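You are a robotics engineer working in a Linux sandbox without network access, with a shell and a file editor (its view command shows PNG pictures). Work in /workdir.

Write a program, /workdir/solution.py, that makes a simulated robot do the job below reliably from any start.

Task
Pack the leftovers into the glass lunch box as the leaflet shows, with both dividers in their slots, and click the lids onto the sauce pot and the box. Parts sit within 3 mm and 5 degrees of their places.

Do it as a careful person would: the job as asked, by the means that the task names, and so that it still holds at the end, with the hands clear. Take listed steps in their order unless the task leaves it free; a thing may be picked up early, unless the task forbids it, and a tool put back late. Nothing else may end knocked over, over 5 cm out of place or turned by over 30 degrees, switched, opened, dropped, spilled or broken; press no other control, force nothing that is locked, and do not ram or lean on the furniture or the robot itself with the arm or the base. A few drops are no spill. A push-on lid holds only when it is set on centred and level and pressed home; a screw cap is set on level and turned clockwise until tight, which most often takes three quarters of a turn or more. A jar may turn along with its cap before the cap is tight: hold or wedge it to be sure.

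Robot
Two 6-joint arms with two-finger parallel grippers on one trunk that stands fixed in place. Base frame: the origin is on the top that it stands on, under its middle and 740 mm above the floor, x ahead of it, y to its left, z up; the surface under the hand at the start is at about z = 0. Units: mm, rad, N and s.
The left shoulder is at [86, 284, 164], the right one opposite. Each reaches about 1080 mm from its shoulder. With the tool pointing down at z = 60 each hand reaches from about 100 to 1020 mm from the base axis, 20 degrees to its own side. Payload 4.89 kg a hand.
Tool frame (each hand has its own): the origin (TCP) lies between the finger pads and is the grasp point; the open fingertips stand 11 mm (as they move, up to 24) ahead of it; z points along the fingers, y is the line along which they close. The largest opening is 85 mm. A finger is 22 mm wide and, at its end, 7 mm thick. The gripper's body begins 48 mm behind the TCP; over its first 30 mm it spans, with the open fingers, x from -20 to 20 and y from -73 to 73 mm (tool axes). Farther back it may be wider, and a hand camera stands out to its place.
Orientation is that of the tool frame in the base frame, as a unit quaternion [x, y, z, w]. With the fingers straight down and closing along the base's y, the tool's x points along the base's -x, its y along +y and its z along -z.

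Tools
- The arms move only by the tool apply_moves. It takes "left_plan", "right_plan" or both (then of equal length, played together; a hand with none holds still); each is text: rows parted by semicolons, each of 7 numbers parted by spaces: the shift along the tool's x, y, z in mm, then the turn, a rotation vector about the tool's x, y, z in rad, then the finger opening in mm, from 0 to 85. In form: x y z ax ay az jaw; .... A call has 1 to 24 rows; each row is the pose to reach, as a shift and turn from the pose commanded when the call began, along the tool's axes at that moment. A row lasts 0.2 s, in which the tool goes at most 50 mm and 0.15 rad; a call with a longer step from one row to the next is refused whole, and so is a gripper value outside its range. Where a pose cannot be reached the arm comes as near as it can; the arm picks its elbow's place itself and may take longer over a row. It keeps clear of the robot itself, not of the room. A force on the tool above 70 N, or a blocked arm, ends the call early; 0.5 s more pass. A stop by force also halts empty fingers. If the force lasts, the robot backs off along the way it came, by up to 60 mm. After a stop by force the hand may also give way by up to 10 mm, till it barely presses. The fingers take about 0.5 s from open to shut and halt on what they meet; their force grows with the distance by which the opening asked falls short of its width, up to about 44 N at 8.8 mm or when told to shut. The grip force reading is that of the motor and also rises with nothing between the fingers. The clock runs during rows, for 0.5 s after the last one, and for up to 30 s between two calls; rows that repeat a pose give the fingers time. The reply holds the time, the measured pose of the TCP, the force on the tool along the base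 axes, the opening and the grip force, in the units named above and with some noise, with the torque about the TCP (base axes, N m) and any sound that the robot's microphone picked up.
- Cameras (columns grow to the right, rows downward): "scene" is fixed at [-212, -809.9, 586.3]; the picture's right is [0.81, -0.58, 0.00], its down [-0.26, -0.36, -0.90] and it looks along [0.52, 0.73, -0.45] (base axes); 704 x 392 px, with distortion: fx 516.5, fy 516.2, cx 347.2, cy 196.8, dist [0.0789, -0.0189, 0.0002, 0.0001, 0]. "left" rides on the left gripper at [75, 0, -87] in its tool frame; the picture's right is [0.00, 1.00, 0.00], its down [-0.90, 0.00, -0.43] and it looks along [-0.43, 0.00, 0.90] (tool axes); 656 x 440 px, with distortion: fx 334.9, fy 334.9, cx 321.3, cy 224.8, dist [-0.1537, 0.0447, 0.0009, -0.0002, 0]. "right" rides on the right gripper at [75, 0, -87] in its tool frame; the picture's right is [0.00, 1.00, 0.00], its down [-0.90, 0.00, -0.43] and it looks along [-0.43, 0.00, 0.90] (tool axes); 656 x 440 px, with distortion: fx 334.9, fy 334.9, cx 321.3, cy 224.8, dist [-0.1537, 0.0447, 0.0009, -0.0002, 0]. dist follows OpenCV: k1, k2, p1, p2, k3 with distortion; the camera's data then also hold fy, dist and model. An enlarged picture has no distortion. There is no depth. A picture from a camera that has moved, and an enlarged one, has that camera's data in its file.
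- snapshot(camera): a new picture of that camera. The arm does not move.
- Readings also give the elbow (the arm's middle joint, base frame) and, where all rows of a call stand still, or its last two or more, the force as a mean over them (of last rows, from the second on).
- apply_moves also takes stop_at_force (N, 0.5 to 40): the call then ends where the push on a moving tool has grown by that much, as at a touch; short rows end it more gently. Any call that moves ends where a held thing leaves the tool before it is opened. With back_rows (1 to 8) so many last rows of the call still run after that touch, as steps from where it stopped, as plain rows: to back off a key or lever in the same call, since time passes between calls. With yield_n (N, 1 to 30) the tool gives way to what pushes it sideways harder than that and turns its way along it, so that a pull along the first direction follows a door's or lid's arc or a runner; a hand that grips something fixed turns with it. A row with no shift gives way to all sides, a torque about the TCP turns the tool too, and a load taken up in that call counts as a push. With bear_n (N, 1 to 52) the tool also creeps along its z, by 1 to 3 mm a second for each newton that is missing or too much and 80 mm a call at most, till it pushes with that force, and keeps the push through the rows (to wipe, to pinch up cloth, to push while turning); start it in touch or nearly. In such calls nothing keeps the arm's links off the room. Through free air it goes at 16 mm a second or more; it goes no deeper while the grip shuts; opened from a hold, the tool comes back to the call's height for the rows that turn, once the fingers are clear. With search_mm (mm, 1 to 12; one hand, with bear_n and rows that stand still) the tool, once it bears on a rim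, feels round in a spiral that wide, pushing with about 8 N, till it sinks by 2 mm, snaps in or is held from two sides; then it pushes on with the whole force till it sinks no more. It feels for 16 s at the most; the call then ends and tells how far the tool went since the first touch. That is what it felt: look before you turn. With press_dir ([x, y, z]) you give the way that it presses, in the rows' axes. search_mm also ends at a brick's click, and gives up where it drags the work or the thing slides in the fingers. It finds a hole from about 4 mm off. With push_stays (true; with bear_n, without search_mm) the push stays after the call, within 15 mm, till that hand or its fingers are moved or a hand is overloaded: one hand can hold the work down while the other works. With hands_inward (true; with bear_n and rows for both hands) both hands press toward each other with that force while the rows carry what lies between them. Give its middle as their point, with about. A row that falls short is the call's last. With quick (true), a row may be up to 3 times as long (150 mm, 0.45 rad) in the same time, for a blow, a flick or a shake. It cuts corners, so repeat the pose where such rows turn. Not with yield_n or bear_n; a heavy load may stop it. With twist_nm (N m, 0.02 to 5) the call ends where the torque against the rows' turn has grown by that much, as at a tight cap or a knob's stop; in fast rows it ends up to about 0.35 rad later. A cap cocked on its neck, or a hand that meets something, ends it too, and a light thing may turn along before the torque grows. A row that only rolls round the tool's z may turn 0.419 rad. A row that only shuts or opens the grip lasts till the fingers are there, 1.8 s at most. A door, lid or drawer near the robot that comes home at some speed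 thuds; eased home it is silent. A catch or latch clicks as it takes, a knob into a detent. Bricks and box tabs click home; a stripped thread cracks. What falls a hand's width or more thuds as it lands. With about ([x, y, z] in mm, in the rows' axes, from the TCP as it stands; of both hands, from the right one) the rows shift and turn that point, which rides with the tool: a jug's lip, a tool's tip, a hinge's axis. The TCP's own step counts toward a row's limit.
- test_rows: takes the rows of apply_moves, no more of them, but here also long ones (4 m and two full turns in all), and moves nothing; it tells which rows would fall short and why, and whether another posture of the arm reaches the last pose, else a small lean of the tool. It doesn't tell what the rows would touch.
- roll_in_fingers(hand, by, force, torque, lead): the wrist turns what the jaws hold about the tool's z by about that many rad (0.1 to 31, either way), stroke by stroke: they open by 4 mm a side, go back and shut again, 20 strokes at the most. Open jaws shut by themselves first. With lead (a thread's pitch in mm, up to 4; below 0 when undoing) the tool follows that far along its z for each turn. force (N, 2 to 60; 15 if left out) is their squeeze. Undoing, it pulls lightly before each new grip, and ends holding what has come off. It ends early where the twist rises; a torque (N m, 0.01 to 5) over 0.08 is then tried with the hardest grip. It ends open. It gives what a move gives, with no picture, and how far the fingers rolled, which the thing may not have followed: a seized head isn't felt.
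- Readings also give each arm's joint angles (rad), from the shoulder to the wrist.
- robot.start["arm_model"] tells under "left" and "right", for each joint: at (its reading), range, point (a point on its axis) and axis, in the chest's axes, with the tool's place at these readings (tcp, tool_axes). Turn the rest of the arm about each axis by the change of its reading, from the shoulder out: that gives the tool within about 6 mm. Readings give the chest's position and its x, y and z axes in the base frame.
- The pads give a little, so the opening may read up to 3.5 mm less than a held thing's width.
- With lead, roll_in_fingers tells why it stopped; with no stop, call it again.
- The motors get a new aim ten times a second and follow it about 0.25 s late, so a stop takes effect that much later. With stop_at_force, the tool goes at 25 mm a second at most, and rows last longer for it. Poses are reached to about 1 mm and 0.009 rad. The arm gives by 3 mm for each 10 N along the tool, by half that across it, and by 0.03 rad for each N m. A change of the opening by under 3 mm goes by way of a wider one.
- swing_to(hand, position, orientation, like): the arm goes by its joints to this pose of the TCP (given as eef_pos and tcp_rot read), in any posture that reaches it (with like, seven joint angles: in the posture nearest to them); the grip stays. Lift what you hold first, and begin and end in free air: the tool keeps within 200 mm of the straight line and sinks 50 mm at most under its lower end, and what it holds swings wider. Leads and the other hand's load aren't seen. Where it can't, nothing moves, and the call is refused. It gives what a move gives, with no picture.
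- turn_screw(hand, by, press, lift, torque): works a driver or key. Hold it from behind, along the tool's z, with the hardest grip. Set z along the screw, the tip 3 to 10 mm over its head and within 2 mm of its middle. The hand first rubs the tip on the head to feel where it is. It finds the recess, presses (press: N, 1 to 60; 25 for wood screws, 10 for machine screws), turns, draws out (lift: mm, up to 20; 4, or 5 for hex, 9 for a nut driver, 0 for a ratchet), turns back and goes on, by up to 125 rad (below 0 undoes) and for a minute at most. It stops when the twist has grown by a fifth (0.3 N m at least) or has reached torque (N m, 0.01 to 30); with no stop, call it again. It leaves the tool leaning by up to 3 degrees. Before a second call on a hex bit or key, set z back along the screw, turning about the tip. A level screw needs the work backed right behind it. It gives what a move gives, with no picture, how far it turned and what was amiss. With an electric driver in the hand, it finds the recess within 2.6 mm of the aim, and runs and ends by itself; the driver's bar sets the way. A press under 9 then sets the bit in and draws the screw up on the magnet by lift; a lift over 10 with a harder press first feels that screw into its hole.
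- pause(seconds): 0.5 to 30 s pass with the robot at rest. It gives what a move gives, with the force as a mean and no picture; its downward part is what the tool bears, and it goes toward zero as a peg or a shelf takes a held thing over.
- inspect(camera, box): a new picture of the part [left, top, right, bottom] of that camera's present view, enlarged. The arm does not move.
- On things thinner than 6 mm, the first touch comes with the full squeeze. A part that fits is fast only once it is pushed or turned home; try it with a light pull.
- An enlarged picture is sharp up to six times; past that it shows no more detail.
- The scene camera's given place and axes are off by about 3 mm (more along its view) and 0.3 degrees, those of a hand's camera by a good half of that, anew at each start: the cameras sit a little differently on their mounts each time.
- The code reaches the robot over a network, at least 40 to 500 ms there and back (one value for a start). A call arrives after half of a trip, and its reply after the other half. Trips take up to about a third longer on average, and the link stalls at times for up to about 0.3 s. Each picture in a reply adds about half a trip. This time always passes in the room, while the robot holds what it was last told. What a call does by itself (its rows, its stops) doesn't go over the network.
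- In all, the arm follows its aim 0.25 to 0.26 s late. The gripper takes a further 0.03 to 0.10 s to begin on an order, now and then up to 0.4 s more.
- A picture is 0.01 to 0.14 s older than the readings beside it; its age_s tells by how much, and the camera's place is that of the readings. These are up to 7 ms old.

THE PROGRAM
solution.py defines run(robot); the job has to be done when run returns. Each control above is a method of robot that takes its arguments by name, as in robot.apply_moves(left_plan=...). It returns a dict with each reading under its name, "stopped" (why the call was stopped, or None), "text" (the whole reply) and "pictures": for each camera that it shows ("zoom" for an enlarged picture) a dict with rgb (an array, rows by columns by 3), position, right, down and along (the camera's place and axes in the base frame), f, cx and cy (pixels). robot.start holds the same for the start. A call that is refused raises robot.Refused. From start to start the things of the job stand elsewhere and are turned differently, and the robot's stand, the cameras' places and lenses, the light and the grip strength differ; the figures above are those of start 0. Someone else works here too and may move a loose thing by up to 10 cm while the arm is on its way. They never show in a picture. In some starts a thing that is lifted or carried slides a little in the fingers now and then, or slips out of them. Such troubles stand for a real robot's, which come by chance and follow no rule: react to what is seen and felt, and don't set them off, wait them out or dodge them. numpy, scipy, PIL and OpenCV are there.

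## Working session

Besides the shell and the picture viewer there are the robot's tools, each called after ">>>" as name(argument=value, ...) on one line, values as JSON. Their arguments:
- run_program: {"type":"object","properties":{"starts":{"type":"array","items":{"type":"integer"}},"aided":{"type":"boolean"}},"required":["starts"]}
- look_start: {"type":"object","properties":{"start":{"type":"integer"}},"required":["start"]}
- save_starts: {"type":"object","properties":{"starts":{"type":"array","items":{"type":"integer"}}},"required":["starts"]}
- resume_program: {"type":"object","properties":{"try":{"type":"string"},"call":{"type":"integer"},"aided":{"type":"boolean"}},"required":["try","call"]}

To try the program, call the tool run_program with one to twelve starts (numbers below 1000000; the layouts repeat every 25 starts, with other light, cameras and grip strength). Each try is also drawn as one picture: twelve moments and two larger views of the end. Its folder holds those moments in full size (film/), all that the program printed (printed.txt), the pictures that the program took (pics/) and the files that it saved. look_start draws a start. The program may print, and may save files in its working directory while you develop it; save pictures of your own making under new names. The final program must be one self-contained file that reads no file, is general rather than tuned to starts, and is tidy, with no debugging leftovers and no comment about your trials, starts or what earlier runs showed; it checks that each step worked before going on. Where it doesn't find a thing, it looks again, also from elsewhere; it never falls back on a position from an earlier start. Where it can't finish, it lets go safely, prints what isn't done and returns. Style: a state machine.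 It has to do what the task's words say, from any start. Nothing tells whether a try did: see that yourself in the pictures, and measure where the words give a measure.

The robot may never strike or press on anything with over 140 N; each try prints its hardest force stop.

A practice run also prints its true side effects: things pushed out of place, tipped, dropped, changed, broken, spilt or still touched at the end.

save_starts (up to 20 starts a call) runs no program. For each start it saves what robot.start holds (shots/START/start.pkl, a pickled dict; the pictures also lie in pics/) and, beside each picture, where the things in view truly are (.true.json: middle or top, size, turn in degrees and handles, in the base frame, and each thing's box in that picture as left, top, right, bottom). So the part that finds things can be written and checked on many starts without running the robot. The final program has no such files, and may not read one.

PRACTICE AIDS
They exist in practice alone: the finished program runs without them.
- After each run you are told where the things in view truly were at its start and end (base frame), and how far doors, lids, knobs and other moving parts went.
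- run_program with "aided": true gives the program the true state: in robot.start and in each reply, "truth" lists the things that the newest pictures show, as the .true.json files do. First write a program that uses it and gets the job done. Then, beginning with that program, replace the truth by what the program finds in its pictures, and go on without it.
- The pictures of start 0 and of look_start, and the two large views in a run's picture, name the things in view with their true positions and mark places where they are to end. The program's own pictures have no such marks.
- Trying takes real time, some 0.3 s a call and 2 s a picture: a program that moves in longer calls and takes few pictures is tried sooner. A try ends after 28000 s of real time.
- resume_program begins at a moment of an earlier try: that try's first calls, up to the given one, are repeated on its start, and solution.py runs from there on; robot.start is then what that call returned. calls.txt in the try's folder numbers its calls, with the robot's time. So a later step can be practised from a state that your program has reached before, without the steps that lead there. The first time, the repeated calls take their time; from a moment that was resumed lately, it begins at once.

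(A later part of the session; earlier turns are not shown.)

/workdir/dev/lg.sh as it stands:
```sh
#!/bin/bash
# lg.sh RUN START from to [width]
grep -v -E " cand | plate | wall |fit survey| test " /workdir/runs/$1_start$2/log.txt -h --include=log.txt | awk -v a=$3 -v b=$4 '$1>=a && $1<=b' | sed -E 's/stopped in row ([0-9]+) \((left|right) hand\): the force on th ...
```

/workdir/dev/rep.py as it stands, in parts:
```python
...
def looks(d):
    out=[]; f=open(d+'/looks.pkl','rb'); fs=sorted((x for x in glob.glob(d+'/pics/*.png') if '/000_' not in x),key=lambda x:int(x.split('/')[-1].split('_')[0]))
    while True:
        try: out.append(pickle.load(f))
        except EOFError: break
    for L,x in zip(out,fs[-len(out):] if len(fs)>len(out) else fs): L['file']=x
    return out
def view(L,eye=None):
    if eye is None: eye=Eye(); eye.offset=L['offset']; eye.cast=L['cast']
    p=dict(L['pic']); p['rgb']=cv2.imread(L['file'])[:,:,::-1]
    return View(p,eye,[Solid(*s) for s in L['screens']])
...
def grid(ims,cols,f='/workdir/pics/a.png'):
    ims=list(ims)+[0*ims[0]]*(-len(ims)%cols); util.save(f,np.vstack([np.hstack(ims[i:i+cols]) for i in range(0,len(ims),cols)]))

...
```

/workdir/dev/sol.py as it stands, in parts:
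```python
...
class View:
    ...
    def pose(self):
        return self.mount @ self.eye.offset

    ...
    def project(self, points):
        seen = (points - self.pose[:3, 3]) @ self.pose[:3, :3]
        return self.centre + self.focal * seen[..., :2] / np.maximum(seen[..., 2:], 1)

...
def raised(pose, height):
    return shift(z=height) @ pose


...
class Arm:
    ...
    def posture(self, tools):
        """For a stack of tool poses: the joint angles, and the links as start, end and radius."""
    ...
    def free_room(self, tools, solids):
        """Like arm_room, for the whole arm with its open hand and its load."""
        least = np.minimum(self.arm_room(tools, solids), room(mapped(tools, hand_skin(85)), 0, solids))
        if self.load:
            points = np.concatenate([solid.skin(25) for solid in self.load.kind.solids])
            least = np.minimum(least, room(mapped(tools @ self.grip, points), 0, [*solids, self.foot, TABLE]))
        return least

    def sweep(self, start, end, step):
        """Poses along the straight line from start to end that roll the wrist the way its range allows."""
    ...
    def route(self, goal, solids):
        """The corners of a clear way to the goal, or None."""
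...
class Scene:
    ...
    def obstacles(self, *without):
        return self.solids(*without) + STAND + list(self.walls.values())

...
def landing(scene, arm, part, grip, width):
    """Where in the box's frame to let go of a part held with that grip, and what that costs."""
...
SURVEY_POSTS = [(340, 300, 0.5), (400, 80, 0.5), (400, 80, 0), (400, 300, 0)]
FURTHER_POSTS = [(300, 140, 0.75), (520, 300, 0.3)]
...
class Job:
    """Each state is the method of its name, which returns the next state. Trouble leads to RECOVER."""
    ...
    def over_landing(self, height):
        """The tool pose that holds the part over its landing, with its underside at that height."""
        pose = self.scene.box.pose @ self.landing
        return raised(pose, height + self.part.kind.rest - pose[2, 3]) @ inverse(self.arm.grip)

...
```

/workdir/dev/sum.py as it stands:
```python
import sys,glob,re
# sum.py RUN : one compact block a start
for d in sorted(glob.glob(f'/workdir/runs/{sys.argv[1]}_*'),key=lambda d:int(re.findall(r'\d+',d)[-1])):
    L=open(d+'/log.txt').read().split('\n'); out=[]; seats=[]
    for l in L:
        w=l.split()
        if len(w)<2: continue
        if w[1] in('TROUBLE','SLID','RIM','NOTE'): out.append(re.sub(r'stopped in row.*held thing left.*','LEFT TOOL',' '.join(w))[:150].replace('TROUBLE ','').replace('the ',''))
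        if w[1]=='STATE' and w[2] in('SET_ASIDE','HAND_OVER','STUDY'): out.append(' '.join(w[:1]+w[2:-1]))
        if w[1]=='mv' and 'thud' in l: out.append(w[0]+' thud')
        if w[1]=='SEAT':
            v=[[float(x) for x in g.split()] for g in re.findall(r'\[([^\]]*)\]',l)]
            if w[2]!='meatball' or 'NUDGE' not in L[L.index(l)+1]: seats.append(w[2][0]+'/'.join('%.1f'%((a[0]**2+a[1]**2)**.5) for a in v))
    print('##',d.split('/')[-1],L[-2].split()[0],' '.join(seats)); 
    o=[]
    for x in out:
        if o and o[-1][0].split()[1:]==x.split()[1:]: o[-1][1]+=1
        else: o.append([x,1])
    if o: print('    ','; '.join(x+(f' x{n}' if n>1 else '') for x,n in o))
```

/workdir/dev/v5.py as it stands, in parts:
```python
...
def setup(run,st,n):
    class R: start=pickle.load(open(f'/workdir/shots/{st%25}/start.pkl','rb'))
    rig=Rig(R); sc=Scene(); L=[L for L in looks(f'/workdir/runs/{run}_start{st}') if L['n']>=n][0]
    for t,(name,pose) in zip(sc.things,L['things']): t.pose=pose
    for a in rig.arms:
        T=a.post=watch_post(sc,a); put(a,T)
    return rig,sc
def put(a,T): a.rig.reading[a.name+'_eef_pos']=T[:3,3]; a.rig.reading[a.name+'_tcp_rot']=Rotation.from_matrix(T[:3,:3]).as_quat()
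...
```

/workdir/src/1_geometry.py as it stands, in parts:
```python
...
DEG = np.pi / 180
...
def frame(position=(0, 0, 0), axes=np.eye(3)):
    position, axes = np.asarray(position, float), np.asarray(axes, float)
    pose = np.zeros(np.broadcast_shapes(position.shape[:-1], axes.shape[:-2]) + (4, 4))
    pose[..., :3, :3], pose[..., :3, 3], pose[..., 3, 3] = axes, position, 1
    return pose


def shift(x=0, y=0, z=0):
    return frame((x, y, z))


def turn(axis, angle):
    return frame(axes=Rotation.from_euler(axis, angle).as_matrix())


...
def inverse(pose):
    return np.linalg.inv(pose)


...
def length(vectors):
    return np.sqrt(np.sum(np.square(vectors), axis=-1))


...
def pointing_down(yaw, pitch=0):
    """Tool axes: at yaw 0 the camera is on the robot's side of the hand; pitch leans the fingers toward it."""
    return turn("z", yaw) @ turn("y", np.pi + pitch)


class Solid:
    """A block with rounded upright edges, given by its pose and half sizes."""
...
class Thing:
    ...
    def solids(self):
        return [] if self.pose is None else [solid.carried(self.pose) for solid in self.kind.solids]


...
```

>>> run_program(starts=[0,1,2,3,4,5], aided=true)

```text
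start 0: the program ran to its end; ended at 618 s after 342 calls; force stops 0; side effects: none; picture: runs/018_start0/film.png
truly, at the start (base frame, mm): glass lunch box middle [368.0, -19.0, 30.0], turned 43.0 degrees; divider middle [297.0, 145.0, 31.0], turned -71.0 degrees; meatball middle [125.0, 235.0, 16.0], turned -66.0 degrees; meatball middle [460.0, 130.0, 16.0], turned -84.0 degrees; meatball middle [497.0, 366.0, 21.0], turned 16.0 degrees; cornbread middle [233.0, 447.0, 17.0], turned -37.0 degrees; sauce pot lid middle [436.0, -231.0, 6.0], turned 102.0 degrees; lunch box lid middle [444.0, -378.0, 21.0], turned 161.0 degrees; supper plate middle [421.0, 370.0, 10.0], turned -82.0 degrees; leaflet middle [614.0, 9.0, 133.0], turned -93.0 degrees; drying block middle [289.0, 167.0, 12.0], turned -71.0 degrees
truly, at the end (base frame, mm): glass lunch box middle [368.0, -19.0, 30.0], turned 43.0 degrees; divider middle [281.0, 190.0, 31.0], turned -71.0 degrees; divider middle [297.0, 145.0, 31.0], turned -71.0 degrees; meatball middle [125.0, 235.0, 16.0], turned -66.0 degrees; meatball middle [460.0, 130.0, 16.0], turned -84.0 degrees; meatball middle [497.0, 366.0, 21.0], turned 16.0 degrees; cornbread middle [233.0, 447.0, 17.0], turned -37.0 degrees; sauce pot middle [153.0, -47.0, 18.0], turned -83.0 degrees; sauce pot lid middle [436.0, -231.0, 6.0], turned 102.0 degrees; lunch box lid middle [444.0, -378.0, 21.0], turned 161.0 degrees; supper plate middle [421.0, 370.0, 10.0], turned -82.0 degrees; drying block middle [289.0, 167.0, 12.0], turned -71.0 degrees
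Not done: sauce pot, pot lid, divider, divider, meatball, meatball, meatball, cornbread, box lid. Last trouble: it is not clear how the sauce pot lies.
setbacks 9

start 1: the program ran to its end; ended at 1911 s after 954 calls; force stops 0; side effects: none; picture: runs/018_start1/film.png
truly, at the start (base frame, mm): glass lunch box middle [384.0, 38.0, 30.0], turned 13.0 degrees; divider middle [233.0, 230.0, 31.0], turned -89.0 degrees; divider middle [234.0, 182.0, 31.0], turned -89.0 degrees; meatball middle [509.0, 404.0, 21.0], turned -94.0 degrees; meatball middle [499.0, 537.0, 16.0], turned -8.0 degrees; meatball middle [441.0, 453.0, 21.0], turned -13.0 degrees; cornbread middle [166.0, 61.0, 17.0], turned 170.0 degrees; sauce pot middle [216.0, -104.0, 18.0], turned 115.0 degrees; sauce pot lid middle [329.0, -101.0, 6.0], turned -177.0 degrees; lunch box lid middle [265.0, -301.0, 21.0], turned -49.0 degrees; leaflet middle [620.0, -10.0, 133.0], turned -90.0 degrees; supper plate middle [445.0, 385.0, 10.0], turned -93.0 degrees
truly, at the end (base frame, mm): glass lunch box middle [385.0, 38.0, 30.0], turned 13.0 degrees; divider middle [319.0, 179.0, 2.0], turned 65.0 degrees; divider middle [235.0, 182.0, 31.0], turned -89.0 degrees; meatball middle [446.0, 53.0, 22.0], turned -178.0 degrees; meatball middle [491.0, 432.0, 21.0], turned 2.0 degrees; meatball middle [439.0, 200.0, 16.0], turned -45.0 degrees; cornbread middle [166.0, 61.0, 17.0], turned 170.0 degrees; sauce pot middle [212.0, -45.0, 18.0], turned 107.0 degrees; sauce pot lid middle [329.0, -101.0, 6.0], turned -177.0 degrees; lunch box lid middle [265.0, -301.0, 21.0], turned -49.0 degrees; supper plate middle [445.0, 385.0, 10.0], turned -93.0 degrees; drying block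 middle [234.0, 206.0, 12.0], turned -89.0 degrees
Not done: meatball, meatball, cornbread, sauce pot, pot lid, divider, divider, box lid. Last trouble: DRILL DROP.
setbacks 5

start 2: the program ran to its end; ended at 1797 s after 952 calls; force stops 0; side effects: none; picture: runs/018_start2/film.png
truly, at the start (base frame, mm): glass lunch box middle [363.0, -159.0, 30.0], turned -88.0 degrees; divider middle [287.0, 113.0, 31.0], turned -118.0 degrees; divider middle [265.0, 71.0, 31.0], turned -118.0 degrees; meatball middle [434.0, 183.0, 16.0], turned 118.0 degrees; meatball middle [293.0, 373.0, 21.0], turned 169.0 degrees; meatball middle [424.0, 517.0, 16.0], turned 23.0 degrees; cornbread middle [505.0, 297.0, 17.0], turned -19.0 degrees; sauce pot middle [205.0, -91.0, 18.0], turned -43.0 degrees; sauce pot lid middle [423.0, 63.0, 6.0], turned 124.0 degrees; lunch box lid middle [255.0, -437.0, 21.0], turned 43.0 degrees; leaflet middle [618.0, -5.0, 133.0], turned -89.0 degrees; supper plate middle [360.0, 342.0, 10.0], turned -90.0 degrees; drying block middle [276.0, 92.0, 12.0], turned -118.0 degrees
truly, at the end (base frame, mm): glass lunch box middle [363.0, -158.0, 30.0], turned -88.0 degrees; divider middle [287.0, 113.0, 31.0], turned -118.0 degrees; divider middle [388.0, -143.0, 8.0], turned -57.0 degrees; meatball middle [521.0, 280.0, 16.0], turned 79.0 degrees; meatball middle [293.0, 373.0, 21.0], turned 169.0 degrees; meatball middle [351.0, -96.0, 22.0], turned 79.0 degrees; cornbread middle [453.0, 115.0, 20.0], turned 116.0 degrees; sauce pot middle [365.0, -221.0, 24.0], turned -3.0 degrees; sauce pot lid middle [428.0, 58.0, 6.0], turned 123.0 degrees; lunch box lid middle [324.0, -473.0, 21.0], turned 44.0 degrees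; supper plate middle [360.0, 342.0, 10.0], turned -90.0 degrees; drying block middle [276.0, 91.0, 12.0], turned -118.0 degrees; leaflet middle [618.0, -5.0, 133.0], turned -89.0 degrees
solution.py:1134: RuntimeWarning: invalid value encountered in arcsin
  slope = np.arcsin(part.pose[2, 2])
Not done: meatball, meatball, cornbread, pot lid, divider, divider, box lid. Last trouble: DRILL DROP.
setbacks 8

start 3: the program ran to its end; ended at 921 s after 455 calls; force stops 0; side effects: none; picture: runs/018_start3/film.png
truly, at the start (base frame, mm): glass lunch box middle [187.0, 76.0, 30.0], turned 9.0 degrees; divider middle [271.0, 250.0, 31.0], turned -81.0 degrees; divider middle [279.0, 203.0, 31.0], turned -81.0 degrees; meatball middle [515.0, 325.0, 16.0], turned -65.0 degrees; meatball middle [453.0, 325.0, 16.0], turned 145.0 degrees; meatball middle [433.0, 103.0, 16.0], turned -55.0 degrees; cornbread middle [553.0, 419.0, 17.0], turned -34.0 degrees; sauce pot middle [213.0, -180.0, 18.0], turned -50.0 degrees; sauce pot lid middle [343.0, -21.0, 6.0], turned -29.0 degrees; lunch box lid middle [488.0, -265.0, 21.0], turned 164.0 degrees; leaflet middle [605.0, 61.0, 133.0], turned -92.0 degrees; supper plate middle [360.0, 442.0, 10.0], turned -90.0 degrees; drying block middle [275.0, 226.0, 12.0], turned -81.0 degrees
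truly, at the end (base frame, mm): glass lunch box middle [188.0, 74.0, 30.0], turned 10.0 degrees; divider middle [102.0, 247.0, 2.0], turned 89.0 degrees; divider middle [219.0, 80.0, 31.0], turned -170.0 degrees; meatball middle [371.0, 220.0, 16.0], turned 54.0 degrees; meatball middle [249.0, 86.0, 22.0], turned 26.0 degrees; meatball middle [244.0, 124.0, 22.0], turned -87.0 degrees; cornbread middle [553.0, 419.0, 17.0], turned -34.0 degrees; sauce pot middle [127.0, 64.0, 24.0], turned -2.0 degrees; sauce pot lid middle [343.0, -21.0, 6.0], turned -29.0 degrees; lunch box lid middle [488.0, -265.0, 21.0], turned 164.0 degrees; supper plate middle [360.0, 442.0, 10.0], turned -90.0 degrees; drying block middle [275.0, 226.0, 12.0], turned -82.0 degrees
solution.py:1134: RuntimeWarning: invalid value encountered in arcsin
  slope = np.arcsin(part.pose[2, 2])
Not done: divider, meatball, cornbread, pot lid, box lid. Last trouble: no hand can get at the divider.
setbacks 9

start 4: the program ran to its end; ended at 157 s after 78 calls; force stops 0; side effects: none; picture: runs/018_start4/film.png
truly, at the start (base frame, mm): glass lunch box middle [290.0, -130.0, 30.0], turned 170.0 degrees; divider middle [251.0, 124.0, 31.0], turned -85.0 degrees; divider middle [255.0, 76.0, 31.0], turned -85.0 degrees; meatball middle [328.0, 228.0, 21.0], turned 86.0 degrees; meatball middle [414.0, 149.0, 16.0], turned -165.0 degrees; meatball middle [449.0, 304.0, 16.0], turned 111.0 degrees; cornbread middle [66.0, 103.0, 17.0], turned -95.0 degrees; sauce pot middle [114.0, -102.0, 18.0], turned -96.0 degrees; sauce pot lid middle [399.0, 21.0, 6.0], turned -46.0 degrees; lunch box lid middle [343.0, -386.0, 21.0], turned -12.0 degrees; leaflet middle [576.0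, -10.0, 133.0], turned -90.0 degrees; supper plate middle [310.0, 292.0, 10.0], turned -90.0 degrees
truly, at the end (base frame, mm): glass lunch box middle [290.0, -130.0, 30.0], turned 170.0 degrees; divider middle [251.0, 124.0, 31.0], turned -85.0 degrees; divider middle [255.0, 76.0, 31.0], turned -86.0 degrees; meatball middle [368.0, 164.0, 16.0], turned 20.0 degrees; meatball middle [414.0, 149.0, 16.0], turned -165.0 degrees; meatball middle [449.0, 304.0, 16.0], turned 111.0 degrees; cornbread middle [66.0, 103.0, 17.0], turned -95.0 degrees; sauce pot middle [89.0, -149.0, 18.0], turned -94.0 degrees; sauce pot lid middle [399.0, 21.0, 6.0], turned -46.0 degrees; lunch box lid middle [343.0, -386.0, 21.0], turned -12.0 degrees; supper plate middle [310.0, 292.0, 10.0], turned -90.0 degrees; drying block middle [253.0, 100.0, 12.0], turned -85.0 degrees; leaflet middle [576.0, -10.0, 133.0], turned -90.0 degrees
Not done: meatball, cornbread, sauce pot, pot lid, divider, divider, meatball, meatball, box lid. Last trouble: the left arm has no clear way.
setbacks 9

start 5: the program ran to its end; ended at 1816 s after 933 calls; force stops 0; side effects: none; picture: runs/018_start5/film.png
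truly, at the start (base frame, mm): glass lunch box middle [369.0, 42.0, 30.0], turned 9.0 degrees; divider middle [186.0, 252.0, 31.0], turned -55.0 degrees; divider middle [213.0, 212.0, 31.0], turned -55.0 degrees; meatball middle [522.0, 438.0, 16.0], turned 33.0 degrees; meatball middle [473.0, 562.0, 16.0], turned 85.0 degrees; meatball middle [364.0, 437.0, 21.0], turned 97.0 degrees; cornbread middle [329.0, 230.0, 17.0], turned 52.0 degrees; sauce pot middle [400.0, -101.0, 18.0], turned -32.0 degrees; sauce pot lid middle [181.0, 69.0, 6.0], turned 19.0 degrees; lunch box lid middle [200.0, -177.0, 21.0], turned 19.0 degrees; supper plate middle [359.0, 435.0, 10.0], turned -90.0 degrees; leaflet middle [607.0, 171.0, 133.0], turned -89.0 degrees; drying block middle [199.0, 232.0, 12.0], turned -55.0 degrees
truly, at the end (base frame, mm): glass lunch box middle [369.0, 42.0, 30.0], turned 9.0 degrees; divider middle [330.0, 160.0, 2.0], turned -101.0 degrees; divider middle [213.0, 212.0, 31.0], turned -55.0 degrees; meatball middle [431.0, 52.0, 22.0], turned 7.0 degrees; meatball middle [440.0, 277.0, 16.0], turned 161.0 degrees; meatball middle [438.0, 201.0, 16.0], turned 111.0 degrees; cornbread middle [329.0, 230.0, 17.0], turned 52.0 degrees; sauce pot middle [361.0, -68.0, 18.0], turned 176.0 degrees; sauce pot lid middle [181.0, 69.0, 6.0], turned 19.0 degrees; lunch box lid middle [200.0, -177.0, 21.0], turned 19.0 degrees; supper plate middle [359.0, 435.0, 10.0], turned -90.0 degrees; leaflet middle [607.0, 171.0, 133.0], turned -89.0 degrees; drying block middle [200.0, 232.0, 12.0], turned -55.0 degrees
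Not done: meatball, meatball, cornbread, sauce pot, pot lid, divider, divider, box lid. Last trouble: no hand can get at the sauce pot.
setbacks 5
```

```bash
cd /workdir; python3 dev/sum.py 018 | cut -c1-1300
```

```text
## 018_start0 342 
     52 DRILL DROP; 76 STUDY sauce pot; 88 it is not clear how sauce pot lies; 112 STUDY sauce pot; 124 it is not clear how sauce pot lies; 148 STUDY sauce pot; 160 it is not clear how sauce pot lies; 184 STUDY sauce pot; 196 it is not clear how sauce pot lies; 220 STUDY sauce pot; 232 it is not clear how sauce pot lies; 256 STUDY sauce pot; 268 it is not clear how sauce pot lies; 292 STUDY sauce pot; 304 it is not clear how sauce pot lies; 328 STUDY sauce pot; 340 it is not clear how sauce pot lies
## 018_start1 954 m0.6/0.9
     43 sauce pot is not where it was; 77 DRILL DROP; 94 STUDY meatball; 117 DRILL DROP; 152 thud; 153 DRILL DROP x2; 203 STUDY meatball x2; 266 SET_ASIDE meatball x38
## 018_start2 952 m2.9/2.5 m1.5/1.7 s0.5/0.5
     52 DRILL DROP x2; 99 STUDY meatball; 124 DRILL DROP; 156 thud; 157 DRILL DROP; 173 STUDY sauce pot; 185 it is not clear how sauce pot lies; 202 STUDY meatball; 241 NOTE adjust 44 8 [-60.3 1.9 22.8] -25; 256 STUDY meatball; 280 SET_ASIDE meatball; 295 LEFT TOOL; 312 STUDY divider; 337 SET_ASIDE divider; 337 HAND_OVER divider; 338 NOTE meet [370. -80. 150.] 48 25.0 45; 340 LEFT TOOL; 356 STUDY sauce pot; 381 SET_ASIDE sauce pot; 425 thud; 426 DRILL DROP; 443 STUDY meatball; 468 SET_ASIDE meatball x28
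## 018_start3 455 d1.4/0.9 m1.5/1.2 s0.2/0.4 m0.8/1.2
     51 thud; 52 DRILL DROP; 76 meatball is not where it was; 108 DRILL DROP x2; 146 SLID [-0.216 -0.244 9.054 0.001 -0. 0.002]; 157 STUDY sauce pot; 168 no hand can get at sauce pot; 184 STUDY meatball; 210 DRILL DROP; 227 STUDY meatball; 299 DRILL DROP; 315 STUDY sauce pot; 355 STUDY meatball x2; 414 DRILL DROP; 431 STUDY divider; 455 no hand can get at divider
## 018_start4 78 
     43 sauce pot is not where it was; 76 DRILL DROP; 77 left arm has no clear way x7
## 018_start5 933 m0.7/0.4
     53 DRILL DROP x2; 103 STUDY meatball; 127 DRILL DROP x2; 179 STUDY sauce pot; 191 no hand can get at sauce pot; 207 STUDY meatball x2; 265 SET_ASIDE meatball x38
```

```bash
cd /workdir; grep -E "^ *(7[6-9]|8[0-9]) .*(cand|fit)" runs/018_start0/log.txt | grep -E "pot " | cut -c1-150; echo; for s in "2 185" "3 167" "5 189"; do set -- $s; awk -v a=$(($2-14)) -v b=$(($2+3)) '$1>=a && $1<=b' runs/018_start$1/log.txt | grep -E "sauce pot" | cut -c1-150; echo; done; bash dev/lg.sh 018 4 66 78 170 | head -30
```

```text
 76 cand pot lid [ 436. -231. 6.] 18.1 0.0
 76 fit track pot lid [ 436. -230.7 5.5] tilt 0.0 q 0.99 ERR [ 0. 0.3 -0.5] truetilt 0
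 76 fit survey pot lid [ 436. -230.7 5.5] tilt 0.0 q None ERR [ 0. 0.3 -0.5] truetilt 0

173 cand sauce pot [ 286. -334. 18.] 0.01 1.47
173 cand sauce pot [ 260. -314. 21.] 2.95 0.5
173 cand sauce pot [ 279. -295. 26.] 2.82 0.12
173 fit survey sauce pot [ 278.8 -294.7 25.6] tilt 86.2 q None ERR [21.8 20.3 4.6] truetilt 87
173 STATE STUDY sauce pot 320.8
185 cand sauce pot [ 276. -323. 8.] 0.87 4.13
185 cand sauce pot [ 279. -296. 23.] 1.63 0.92
185 cand sauce pot [ 278. -297. 22.] 1.62 0.88
185 TROUBLE it is not clear how the sauce pot lies
185 STATE RECOVER sauce pot 353.6
185 STATE SURVEY sauce pot 353.6

157 STATE STUDY sauce pot 324.1
168 cand sauce pot [143. -94. 22.] 8.33 0.01
168 cand sauce pot [ 155. -101. 33.] 3.81 0.04
168 cand sauce pot [143. -94. 46.] 8.32 0.01
168 fit study sauce pot [143.1 -94.9 18. ] tilt 0.6 q 0.99 ERR [ 0.1 -0.9 -0. ] truetilt 0
168 fit study sauce pot [143.3 -94.6 48.6] tilt 179.4 q 0.99 ERR [ 0.3 -0.6 30.6] truetilt 0
168 STATE PICK sauce pot 344.6
168 TROUBLE no hand can get at the sauce pot
168 STATE RECOVER sauce pot 344.6
168 STATE SURVEY sauce pot 344.6

179 cand sauce pot [362. -67. 22.] 15.17 0.0
179 cand sauce pot [361. -77. 35.] 6.03 0.0
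179 cand sauce pot [362. -67. 45.] 15.23 0.01
179 fit survey sauce pot [361.8 -66.6 45.3] tilt 176.2 q None ERR [ 0.8 1.4 27.3] truetilt 0
179 STATE STUDY sauce pot 339.3
191 cand sauce pot [361. -68. 22.] 7.96 0.05
191 cand sauce pot [373. -62. 35.] 3.58 0.09
191 cand sauce pot [361. -69. 46.] 7.96 0.04
191 fit study sauce pot [361.7 -67.9 49. ] tilt 178.1 q 0.99 ERR [ 0.7 0.1 31. ] truetilt 0
191 fit study sauce pot [361.1 -68.7 18.4] tilt 1.8 q 0.99 ERR [ 0.1 -0.7 0.4] truetilt 0
191 STATE PICK sauce pot 375.2
191 TROUBLE no hand can get at the sauce pot
191 STATE RECOVER sauce pot 375.2
191 STATE SURVEY sauce pot 375.2

 66 fit track meatball [327.7 227.8 21. ] tilt 0.0 q 1.0 ERR [-0.3 -0.2 0. ] tt 0
 67 mv l 137.6 2 [322.5 241.5 77.7] F [-0.1 -0.3 0.1] g 49.2 0.0
 68 mv l 138.7 2 [321.2 242.2 76.7] F [-0.3 0.1 0.0] g 49.2 0.1
 69 mv l 139.8 2 [321.1 241.0 76.6] F [-0.2 0.1 -0.1] g 49.2 0.1
 70 mv l 142.0 8 [325.7 233.4 40.4] F [0.6 -0.6 0.5] g 49.2 0.0 saf=4
 71 mv l 143.1 2 [325.0 232.3 40.2] F [0.1 0.0 -0.2] g 49.2 0.1
 72 mv l 144.6 3 [325.0 232.3 40.4] F [-0.4 0.2 0.6] g 32.2 28.0
 73 mv l 146.3 5 [325.3 231.6 64.9] F [-0.4 0.2 -0.4] g 32.2 29.1
 74 mv l 147.8 4 [326.8 231.3 107.1] F [-0.5 0.5 -0.4] g 32.2 27.6
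 74 STATE CARRY meatball 147.8
 75 mv l 150.7 8 [275.6 59.5 105.9] F [-0.6 -1.0 -1.0] g 39.2 0.0
 76 mv l 152.1 3 [275.8 59.7 106.0] F [-0.3 0.9 0.4] g 0.0 29.3
 76 TROUBLE DRILL DROP
 76 STATE RECOVER meatball 152.1
 77 mv l 153.4 3 [275.8 58.9 129.4] F [-0.5 -0.1 1.3] g 0.0 28.7
 77 STATE SURVEY meatball 153.4
 77 TROUBLE the left arm has no clear way
 77 STATE RECOVER meatball 153.4
 77 STATE SURVEY meatball 153.4
 77 TROUBLE the left arm has no clear way
 77 STATE RECOVER meatball 153.4
 77 STATE SURVEY meatball 153.4
 77 TROUBLE the left arm has no clear way
 77 STATE RECOVER meatball 153.4
 77 STATE SURVEY meatball 153.4
 77 TROUBLE the left arm has no clear way
 77 STATE RECOVER meatball 153.4
 77 STATE SURVEY meatball 153.4
 77 TROUBLE the left arm has no clear way
 77 STATE RECOVER meatball 153.4
```

```bash
cd /workdir; bash dev/lg.sh 018 2 322 341 170; bash dev/lg.sh 018 2 366 400 150 | grep -v " mv "; bash dev/lg.sh 018 1 250 272 150 | grep -v " mv "; bash dev/lg.sh 018 3 430 456 150 | grep -v " mv "; grep -E "^4[45].* test" runs/018_start3/log.txt | head -3
```

```text
323 mv l 611.2 10 [310.0 -73.4 117.5] F [0.3 -0.1 0.1] g 85.2 0.1
324 fit study divider [309.5 -19.4 2.7] tilt 89.7 q 0.97 ERR [-0.5 -0.4 0.7] y-12.2 tt 90
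324 fit study divider [309.5 -19.4 2.7] tilt 90.2 q 0.97 ERR [-0.5 -0.4 0.7] y0.1 tt 90
324 STATE PICK divider 611.2
325 grasp left cost 384/56 open 65 tilt 90
326 mv l 617.6 8 [301.7 54.7 122.3] F [0.0 -0.7 -0.5] g 65.3 0.1
327 fit track divider [310. -19.4 2. ] tilt 90.0 q 0.98 ERR [-0. -0.4 0. ] y0.1 tt 90
328 mv l 619.9 6 [344.3 9.0 59.0] F [-0.7 -0.4 0.1] g 65.3 0.0
329 fit track divider [310.1 -18.9 2. ] tilt 90.0 q 0.99 ERR [0.1 0.1 0. ] y0.1 tt 90
330 mv l 621.4 2 [342.6 10.6 59.1] F [-0.2 -0.1 -0.5] g 65.3 0.1
331 mv l 623.6 8 [341.4 10.1 20.3] F [0.1 -0.9 0.2] g 65.3 0.2 saf=4
332 mv l 624.7 2 [342.7 10.6 21.7] F [0.5 -1.1 -0.4] g 65.3 0.1
333 mv l 627.1 11 [343.7 9.9 17.7] F [-0.2 0.0 0.6] g 65.3 0.2 saf=2 TOUCH 9
334 mv l 628.1 2 [343.7 10.0 21.4] F [0.1 -0.5 0.2] g 65.3 0.1
335 mv l 629.6 3 [343.6 10.0 21.6] F [-0.1 0.7 0.3] g 49.0 18.7
336 mv l 631.3 5 [343.9 10.9 46.5] F [0.0 0.4 -1.1] g 49.0 18.5
337 mv l 632.8 4 [343.8 10.8 93.6] F [0.1 -0.8 -0.7] g 49.0 18.1
337 STATE CARRY divider 632.8
337 STATE SET_ASIDE divider 632.8
337 STATE HAND_OVER divider 632.8
338 NOTE meet [370. -80. 150.] 48 25.0 45
339 mv l 637.4 8 [379.4 -34.9 162.7] F [0.0 0.8 0.8] g 39.2 0.0
340 mv r 638.2 11 [399.9 -439.7 330.1] F [0.2 0.2 0.9] g 19.7 0.1 stopped in row 1 (left hand): the held thing left the tool; the commanded pose is now the
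340 TROUBLE stopped in row 1 (left hand): the held thing left the tool; the commanded pose is now the measured one
340 STATE RECOVER divider 638.2
340 STATE SURVEY divider 638.2
341 mv l 641.7 14 [338.6 298.4 430.7] F [0.0 0.0 -0.7] g 84.9 0.1
368 fit study sauce pot [ 257.3 -316.4 21.9] tilt 88.2 q 0.73 ERR [ 0.3 -1.4 0.9] tt 87
368 fit study sauce pot [ 278.9 -295.1 22.7] tilt 91.8 q 0.73 ERR [21.9 19.9 1.7] tt 87
368 STATE PICK sauce pot 690.5
369 grasp right cost 273/90 open 59 tilt 60
371 fit track sauce pot [ 257.1 -317.2 22. ] tilt 90.0 q 1.0 ERR [ 0.1 -2.2 1. ] tt 87
373 fit track sauce pot [ 256.7 -317.9 22. ] tilt 90.0 q 0.96 ERR [-0.3 -2.9 1. ] tt 87
381 STATE CARRY sauce pot 709.0
381 STATE SET_ASIDE sauce pot 709.0
386 STATE PICK sauce pot 722.9
387 grasp right cost 17/0 open 59 tilt 0
389 fit track sauce pot [ 380.5 -320. 18. ] tilt 0.0 q 1.0 ERR [ 0.5 -1. 0. ] tt 0
391 fit track sauce pot [ 380.3 -320. 18. ] tilt 0.0 q 1.0 ERR [ 0.3 -1. 0. ] tt 0
395 STATE CARRY sauce pot 737.1
397 fit track lunch box [ 363.1 -158.7 30. ] tilt 0.0 q 0.91 ERR [ 0.1 -0.7 0. ] y0.4 tt 0
398 fit held sauce pot [ 365.9 -221.9 88.7] tilt 0.4 q 1.0 ERR [ 0.9 0.1 -0.3] tt 0
398 fit prior sauce pot [ 365.4 -221.4 89.3] tilt 0.4 q 1.0 ERR [0.4 0.6 0.3] tt 0
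398 landing [0. 0. 0.] 180 0 0.0
399 STATE SET_IN sauce pot 742.5
254 fit study meatball [435.6 364.7 20.6] tilt 0.0 q 0.99 ERR [-0.4 -1.3 -0.4] tt 39
254 fit study meatball [435.6 364.8 20.6] tilt 0.0 q 0.99 ERR [-0.4 -1.2 -0.4] tt 39
254 fit study meatball [435.6 364.8 20.6] tilt 0.0 q 0.99 ERR [-0.4 -1.2 -0.4] tt 39
254 STATE PICK meatball 480.2
255 grasp left cost 178/0 open 49 tilt 0
257 fit track meatball [435.3 364.3 21. ] tilt 0.0 q 1.0 ERR [-0.7 -1.7 0. ] tt 39
259 fit track meatball [435.4 364.3 21. ] tilt 0.0 q 1.0 ERR [-0.6 -1.7 0. ] tt 39
266 STATE CARRY meatball 502.6
266 STATE SET_ASIDE meatball 502.6
271 STATE PICK meatball 515.1
272 grasp left cost 182/0 open 49 tilt 0
431 fit track cornbread [553. 418.3 17. ] tilt 0.0 q 1.0 ERR [ 0. -0.7 0. ] y-0.3 tt 0
431 fit track pot lid [342.6 -21.3 5.5] tilt 0.0 q 1.0 ERR [-0.4 -0.3 -0.5] tt 0
431 fit track box lid [ 487.3 -265.8 20.5] tilt 0.0 q 0.91 ERR [-0.7 -0.8 -0.5] y-0.4 tt 0
431 STATE CHOOSE meatball 867.7
431 STATE STUDY divider 867.7
445 fit study divider [101.5 246.5 2.6] tilt 90.4 q 0.98 ERR [-0.5 -0.5 0.6] y-21.5 tt 90
445 fit study divider [101.5 246.5 2.7] tilt 90.5 q 0.98 ERR [-0.5 -0.5 0.7] y-19.0 tt 90
445 STATE PICK divider 905.4
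455 TROUBLE no hand can get at the divider
455 STATE FINISH divider 918.5
448 test right hand would fall short: row 9, 10, 11, 12, 13 (row 9: the arm would meet the robot's body; short by 48.0 mm and 0.192 rad; no clear posture reaches the last pose from here; it does with the tool turned by [0.052, -0.262, 0.0] rad about the base axes)
449 test right hand would fall short: row 9, 10, 11, 12, 13 (row 9: the arm would meet the robot's body; short by 48.0 mm and 0.192 rad; no clear posture reaches the last pose from here; it does with the tool turned by [0.052, -0.262, 0.0] rad about the base axes)
450 test right hand would fall short: row 9, 10, 11, 12, 13 (row 9: the arm would meet the robot's body; short by 35.0 mm and 0.14 rad; no clear posture reaches the last pose from here; it does with the tool turned by [0.105, -0.506, 0.0] rad about the base axes)
```

```bash
cd /workdir/dev; bash lg.sh 018 0 47 54 150 2>/dev/null; (cd ..; bash dev/lg.sh 018 0 48 53 120); cat > w3.py <<'EOF'
from v5 import *
Ls=[L for L in looks('/workdir/runs/018_start0') if 76<=L['n']<=88]
ims=[]
for L in Ls:
    v=view(L); im=np.clip(v.rgb*1.2,0,255).astype(np.uint8); c=v.project(np.array([153,-47,30.])); cv2.circle(im,tuple(int(x) for x in c),40,(255,255,0),2); ims.append(cv2.resize(im,None,fx=.55,fy=.55,interpolation=cv2.INTER_AREA))
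for L in [L for L in looks('/workdir/runs/018_start2') if 356<L['n']<=368][:4]:
    v=view(L); im=np.clip(v.rgb*1.2,0,255).astype(np.uint8); h,w=ims[0].shape[:2]; c=v.project(np.array([257,-316,22.])).astype(int); ims.append(cv2.getRectSubPix(im,(w,h),(float(c[0]),float(c[1]))))
grid(ims,3)
rig,sc=setup('018',4,66)
a=rig.arms[0]; L=[L for L in looks('/workdir/runs/018_start4') if L['n']>=66][0]
import re
print(open('/workdir/runs/018_start4/calls.txt').read().split('\n')[73:78])
print(L['tool'].round(2), rig.arms[1].post[:3,3])
EOF
python3 w3.py | cut -c1-900
```

```text
 47 mv r 85.8 3 [135.2 -124.0 41.3] F [-1.0 0.1 1.4] g 43.6 40.1
 48 mv r 87.4 5 [134.6 -123.5 66.2] F [0.4 1.0 -0.5] g 43.6 39.3
 49 mv r 88.8 4 [133.9 -123.9 112.0] F [-0.2 0.1 0.0] g 43.6 40.0
 49 STATE CARRY sauce pot 88.8
 50 mv r 92.4 14 [215.9 -97.4 145.0] F [-0.6 0.3 -1.3] g 33.2 0.0
 51 mv r 93.1 4 [215.8 -97.5 144.9] F [0.2 0.1 0.2] g 33.2 0.0 stopped in row 1 (right hand): the held thing left the tool; the commanded pose is now 
 52 mv r 94.5 3 [215.8 -97.5 144.9] F [0.8 -0.6 -0.1] g 0.0 34.0
 52 TROUBLE DRILL DROP
 52 STATE RECOVER sauce pot 94.5
 52 STATE SURVEY sauce pot 94.5
 53 mv r 97.3 10 [341.0 -299.1 431.3] F [0.1 0.4 1.2] g 85.1 0.0
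 48 mv r 87.4 5 [134.6 -123.5 66.2] F [0.4 1.0 -0.5] g 43.6 39.3
 49 mv r 88.8 4 [133.9 -123.9 112.0] F [-0.2 0.1 0.0] g 43.6 40.0
 49 STATE CARRY sauce pot 88.8
 50 mv r 92.4 14 [215.9 -97.4 145.0] F [-0.6 0.3 -1.3] g 33.2 0.0
 51 mv r 93.1 4 [215.8 -97.5 144.9] F [0.2 0.1 0.2] g 33.2 0.0 stopped in row 1 (right hand): the held thing left the to
 52 mv r 94.5 3 [215.8 -97.5 144.9] F [0.8 -0.6 -0.1] g 0.0 34.0
 52 TROUBLE DRILL DROP
 52 STATE RECOVER sauce pot 94.5
 52 STATE SURVEY sauce pot 94.5
 53 mv r 97.3 10 [341.0 -299.1 431.3] F [0.1 0.4 1.2] g 85.1 0.0
['74 147.8 s apply_moves', '75 150.7 s apply_moves', '76 152.1 s apply_moves', '77 153.4 s apply_moves', '78 156.8 s apply_moves']
[[ -0.43   0.9    0.11 318.4 ]
 [  0.87   0.44  -0.24 243.  ]
 [ -0.26  -0.    -0.97  79.5 ]
 [  0.     0.     0.     1.  ]] [ 400. -440.  330.]
```

View /workdir/pics/a.png

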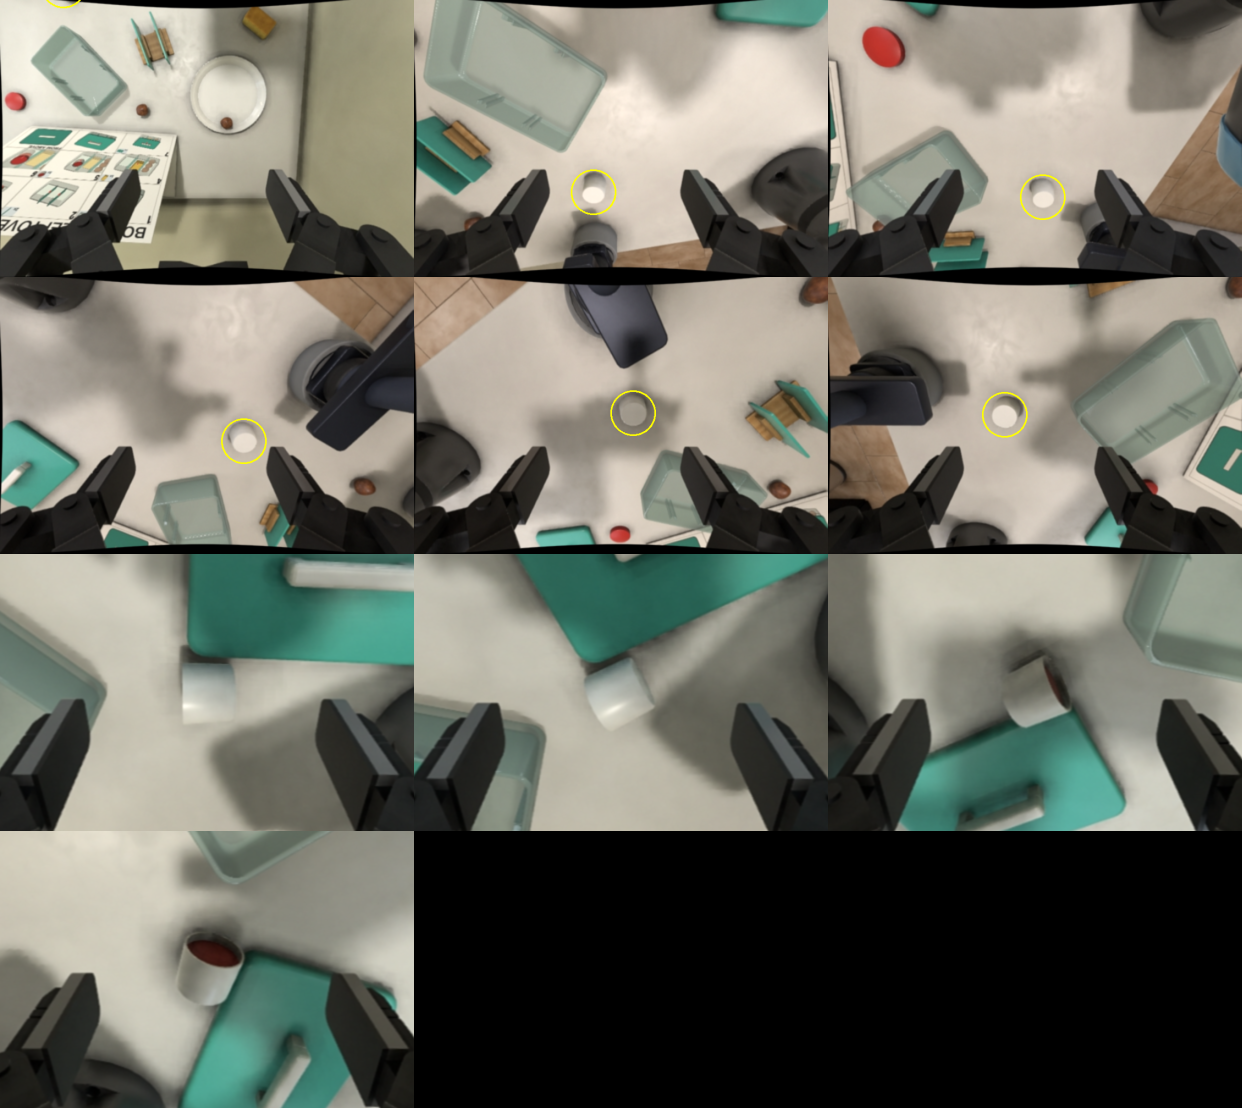

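```bash
cd /workdir/dev; cat > w4.py <<'EOF'
from v5 import *
rig,sc=setup('018',4,66)
a=rig.arms[0]; L=[L for L in looks('/workdir/runs/018_start4') if L['n']>=66][0]
p=min(sc.meatballs,key=lambda b:length(b.pose[:3,3]-(328,228,21)))
T=frame((325,232.3,40.4),L['tool'][:3,:3]); a.grip=inverse(T)@p.pose; a.load=p; put(a,raised(T,67))
j=Job.__new__(Job); j.scene=sc; j.part=p; j.arm=a; j.landing=landing(sc,a,p,a.grip,33)[0]
way=a.sweep(a.tool,j.over_landing(72),32); T=min(way,key=lambda w:length(w[:3,3]-(275.6,59.5,106))); print(T.round(2)); a.load=None; put(a,raised(T,24))
goal=shift(340,300,430)@pointing_down(0,.5); sol=sc.obstacles()+a.other.solids()
print(a.route(goal,sol) is None,a.free_room(np.stack([a.tool,goal]),sol))
print(a.free_room(a.sweep(a.tool,goal,20),sol).round()); print(a.free_room(a.sweep(a.tool,raised(a.tool,300),20),sol).round())
print(a.posture(a.sweep(a.tool,goal,20))[0][:4].round(2))
EOF
python3 w4.py; cd ..; grep -h -B1 "held thing left" runs/01[5678]*/log.txt | grep " mv " | sed -E 's/F \[[^]]*\]//; s/the held thing.*//' | cut -c1-100 | head -50
```

```text
[[  0.39   0.92  -0.05 278.17]
 [  0.9   -0.39  -0.19  57.77]
 [ -0.2    0.03  -0.98 107.4 ]
 [  0.     0.     0.     1.  ]]
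False [60. 60.]
[60. 60. 60. 60. 60. 60. 60. 60. 60. 60. 60. 60. 60. 60. 60. 60. 60. 60. 60. 60.]
[60. 60. 60. 60. 60. 60. 60. 60. 60. 60. 60. 60. 60. 60. 60.]
[[ 0.55 -0.17  2.28  2.15  1.37 -1.31]
 [ 0.52 -0.2   2.26  2.06  1.37 -1.24]
 [ 0.48 -0.23  2.23  1.97  1.37 -1.18]
 [ 0.45 -0.25  2.19  1.88  1.37 -1.11]]
190 mv l 250.1 6 [165.8, 233.7, 101.0]  g 26.2 0.0 stopped in row 6 (left hand): 
 51 mv l 107.7 5 [239.6, 150.9, 83.1]  g 0.0 20.7
 52 mv l 108.6 4 [239.7, 150.9, 83.6]  g 0.0 20.5 stopped in row 1 (left hand): 
386 mv r 685.4 17 [297.8, -154.1, 121.0]  g 5.0 0.0 stopped in row 10 (right hand): 
183 mv l 310.1 5 [410.9, 138.2, 60.6]  g 25.8 0.0
184 mv l 310.9 4 [411.0, 138.1, 60.6]  g 25.8 0.0 stopped in row 1 (left hand): 
237 mv l 403.2 5 [90.2, 159.5, 58.0]  g 40.1 22.6
238 mv l 405.1 4 [90.4, 159.8, 105.3]  g 33.3 0.0 stopped in row 4 (left hand): 
200 mv l 388.8 16 [361.2, 402.4, 107.2]  g 26.2 0.0 stopped in row 1 (left hand): 
352 mv l 533.9 12 [260.4, -335.0, 122.3]  g 4.2 0.0 stopped in row 2 (left hand): 
251 mv r 415.4 3 [159.2, 122.4, 33.3]  g 76.3 21.9
252 mv r 417.9 5 [158.9, 121.5, 57.3]  g 69.6 0.0 stopped in row 5 (right hand): 
281 mv r 465.0 15 [168.8, 111.5, 104.9]  g 69.1 0.1 stopped in row 2 (right hand): 
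283 mv r 525.4 9 [439.8, -244.7, 113.1]  g 33.2 0.2 stopped in row 1 (right hand): 
 50 mv r 92.4 14 [215.9, -97.4, 145.0]  g 33.2 0.0
 51 mv r 93.1 4 [215.8, -97.5, 144.9]  g 33.2 0.0 stopped in row 1 (right hand): 
294 mv l 552.0 3 [438.4, 180.2, 32.3]  g 32.5 15.9
295 mv l 554.3 5 [437.6, 179.5, 57.0]  g 26.3 0.0 stopped in row 5 (left hand): 
339 mv l 637.4 8 [379.4, -34.9, 162.7]  g 39.2 0.0
340 mv r 638.2 11 [399.9, -439.7, 330.1]  g 19.7 0.1 stopped in row 1 (left hand): 
```

```bash
cd /workdir; for d in runs/017_* runs/018_start4; do echo $d $(grep " wall " $d/log.txt | head -2 | sed -E 's/np.float64//g; s/([0-9]\.[0-9]{3})[0-9]+/\1/g'); done; cd dev; cat >> w4.py <<'EOF'
for y in (542,560,600):
  w=Solid(turn('z',90*DEG)@shift(y+200),(200,2000,2000))
  print(y,[a.free_room((shift(x,yy,430)@pointing_down(0,p))[None],[w])[0].round() for x,yy,p in SURVEY_POSTS+FURTHER_POSTS])
print(a.route(goal,sol+[Solid(turn('z',90*DEG)@shift(742),(200,2000,2000))]) is None)
EOF
python3 w4.py | tail -4; cd ..; bash dev/lg.sh 018 4 40 64 130 | grep -v "fit track"
```

```text
runs/017_start14 20 wall 0.04 ((688.0), (89.999)) 20 wall 0.04 ((728.0), (0.0))
runs/017_start25 20 wall 0.04 ((578.0), (90.499)) 20 wall 0.04 ((728.0), (0.0))
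runs/017_start26 20 wall 0.04 ((638.0), (89.5)) 20 wall 0.04 ((730.0), (0.0))
runs/017_start27 20 wall 0.04 ((580.0), (90.499)) 20 wall 0.04 ((728.0), (0.0))
runs/017_start28 20 wall 0.04 ((686.0), (89.5)) 20 wall 0.04 ((728.0), (0.0))
runs/017_start29 20 wall 0.04 ((534.0), (89.999)) 20 wall 0.04 ((678.0), (-0.5))
runs/017_start30 20 wall 0.04 ((682.0), (89.999)) 20 wall 0.04 ((726.0), (0.0))
runs/017_start31 20 wall 0.04 ((590.000), (89.5)) 20 wall 0.04 ((732.0), (0.0))
runs/017_start32 20 wall 0.039 ((585.999), (90.499)) 20 wall 0.04 ((728.0), (0.0))
runs/017_start33 20 wall 0.04 ((638.0), (89.5)) 20 wall 0.04 ((732.0), (0.0))
runs/017_start34 20 wall 0.04 ((584.0), (89.5)) 20 wall 0.04 ((730.0), (0.0))
runs/017_start37 20 wall 0.04 ((636.0), (89.5)) 20 wall 0.04 ((730.0), (0.0))
runs/018_start4 20 wall 0.039 ((536.0), (89.999)) 20 wall 0.04 ((678.0), (-0.5))
542 [np.float64(56.0), np.float64(60.0), np.float64(60.0), np.float64(57.0), np.float64(60.0), np.float64(56.0)]
560 [np.float64(60.0), np.float64(60.0), np.float64(60.0), np.float64(60.0), np.float64(60.0), np.float64(60.0)]
600 [np.float64(60.0), np.float64(60.0), np.float64(60.0), np.float64(60.0), np.float64(60.0), np.float64(60.0)]
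False
 40 mv r 84.1 5 [112.1 -103.7 76.7] F [0.1 0.4 0.2] g 59.4 0.1
 42 mv r 86.0 4 [146.6 -103.4 102.2] F [-0.4 -0.6 0.0] g 59.4 0.0
 43 TROUBLE the sauce pot is not where it was
 43 STATE RECOVER sauce pot 86.0
 44 mv r 87.9 4 [147.6 -103.2 130.5] F [0.5 -0.1 0.6] g 59.4 0.2
 44 STATE SURVEY sauce pot 87.9
 45 mv r 90.8 11 [341.0 -296.4 428.5] F [-0.4 -0.6 -0.5] g 85.3 0.0
 47 mv r 93.2 7 [401.9 -82.6 432.3] F [-0.1 -0.4 0.3] g 85.3 0.1
 49 mv r 95.1 5 [398.5 -79.4 429.7] F [-1.1 -0.1 -0.3] g 85.3 0.0
 51 mv r 97.5 7 [398.8 -299.5 429.2] F [0.1 0.2 0.1] g 85.3 0.1
 53 mv l 101.8 17 [338.2 301.3 432.5] F [1.2 0.8 -1.3] g 85.2 0.2
 55 mv l 104.2 7 [401.9 79.4 427.3] F [-0.5 0.4 0.9] g 85.2 0.0
 57 mv l 106.1 5 [399.3 79.6 430.4] F [-1.3 -0.9 -0.4] g 85.2 0.1
 59 mv l 108.5 7 [400.6 297.0 431.2] F [-0.4 -0.3 0.4] g 85.2 0.1
 60 STATE CHOOSE sauce pot 108.5
 60 STATE PICK meatball 108.5
 61 mv r 131.4 17 [399.7 -440.8 331.0] F [0.0 -0.4 -0.6] g 85.3 0.1
 62 grasp left cost 66/22 open 49 tilt 15
 63 mv l 134.2 10 [313.6 255.2 132.6] F [-0.1 -0.2 0.7] g 49.2 0.2
```

```bash
cd /workdir; cat > solution.py <<'EOF'
def run(robot):
    print({k: v for k, v in robot.start.items() if k.startswith('left_')}, list(robot.start))
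    raise SystemError('probe only')
EOF
```

```text
(no output)
```

>>> resume_program(try="018_start4", call=77)

```text
start 4: the program crashed; ended at 154 s after 0 calls; force stops 0; side effects: none; picture: runs/019_start4/film.png
truly, at the start (base frame, mm): glass lunch box middle [290.0, -130.0, 30.0], turned 170.0 degrees; divider middle [251.0, 124.0, 31.0], turned -85.0 degrees; divider middle [255.0, 76.0, 31.0], turned -85.0 degrees; meatball middle [328.0, 228.0, 21.0], turned 86.0 degrees; meatball middle [414.0, 149.0, 16.0], turned -165.0 degrees; meatball middle [449.0, 304.0, 16.0], turned 111.0 degrees; cornbread middle [66.0, 103.0, 17.0], turned -95.0 degrees; sauce pot middle [114.0, -102.0, 18.0], turned -96.0 degrees; sauce pot lid middle [399.0, 21.0, 6.0], turned -46.0 degrees; lunch box lid middle [343.0, -386.0, 21.0], turned -12.0 degrees; leaflet middle [576.0, -10.0, 133.0], turned -90.0 degrees; supper plate middle [310.0, 292.0, 10.0], turned -90.0 degrees
truly, at the end (base frame, mm): glass lunch box middle [290.0, -130.0, 30.0], turned 170.0 degrees; divider middle [251.0, 124.0, 31.0], turned -85.0 degrees; divider middle [255.0, 76.0, 31.0], turned -86.0 degrees; meatball middle [368.0, 164.0, 16.0], turned 20.0 degrees; meatball middle [414.0, 149.0, 16.0], turned -165.0 degrees; meatball middle [449.0, 304.0, 16.0], turned 111.0 degrees; cornbread middle [66.0, 103.0, 17.0], turned -95.0 degrees; sauce pot middle [89.0, -149.0, 18.0], turned -94.0 degrees; sauce pot lid middle [399.0, 21.0, 6.0], turned -46.0 degrees; lunch box lid middle [343.0, -386.0, 21.0], turned -12.0 degrees; drying block middle [253.0, 100.0, 12.0], turned -85.0 degrees; supper plate middle [310.0, 292.0, 10.0], turned -90.0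 degrees; leaflet middle [576.0, -10.0, 133.0], turned -90.0 degrees
{'left_eef_pos': [276.1, 59.0, 129.3], 'left_tcp_rot': [0.83, 0.548, -0.076, 0.065], 'left_force': [0.7, 0.4, -0.2], 'left_wrist_torque': [0.02, -0.02, 0.02], 'left_finger_gap': 0.0, 'left_grasp_force': 29.0, 'left_joint angles': [0.59, -0.131, 0.0, 2.313, 2.244, 1.379, -1.379], 'left_elbow': [9.4, 444.7, 585.9]} ['stopped', 'text', 'clock', 'left_eef_pos', 'left_tcp_rot', 'left_force', 'left_wrist_torque', 'left_finger_gap', 'left_grasp_force', 'left_joint angles', 'left_elbow', 'right_eef_pos', 'right_tcp_rot', 'right_force', 'right_wrist_torque', 'right_finger_gap', 'right_grasp_force', 'right_joint angles', 'right_elbow', "left joints allow a turn about the tool's z of", 'chest position', 'chest axes', 'pictures', 'arm_model']
Traceback (most recent call last):
  File "solution.py", line 3, in run
    raise SystemError('probe only')
SystemError: probe only
```

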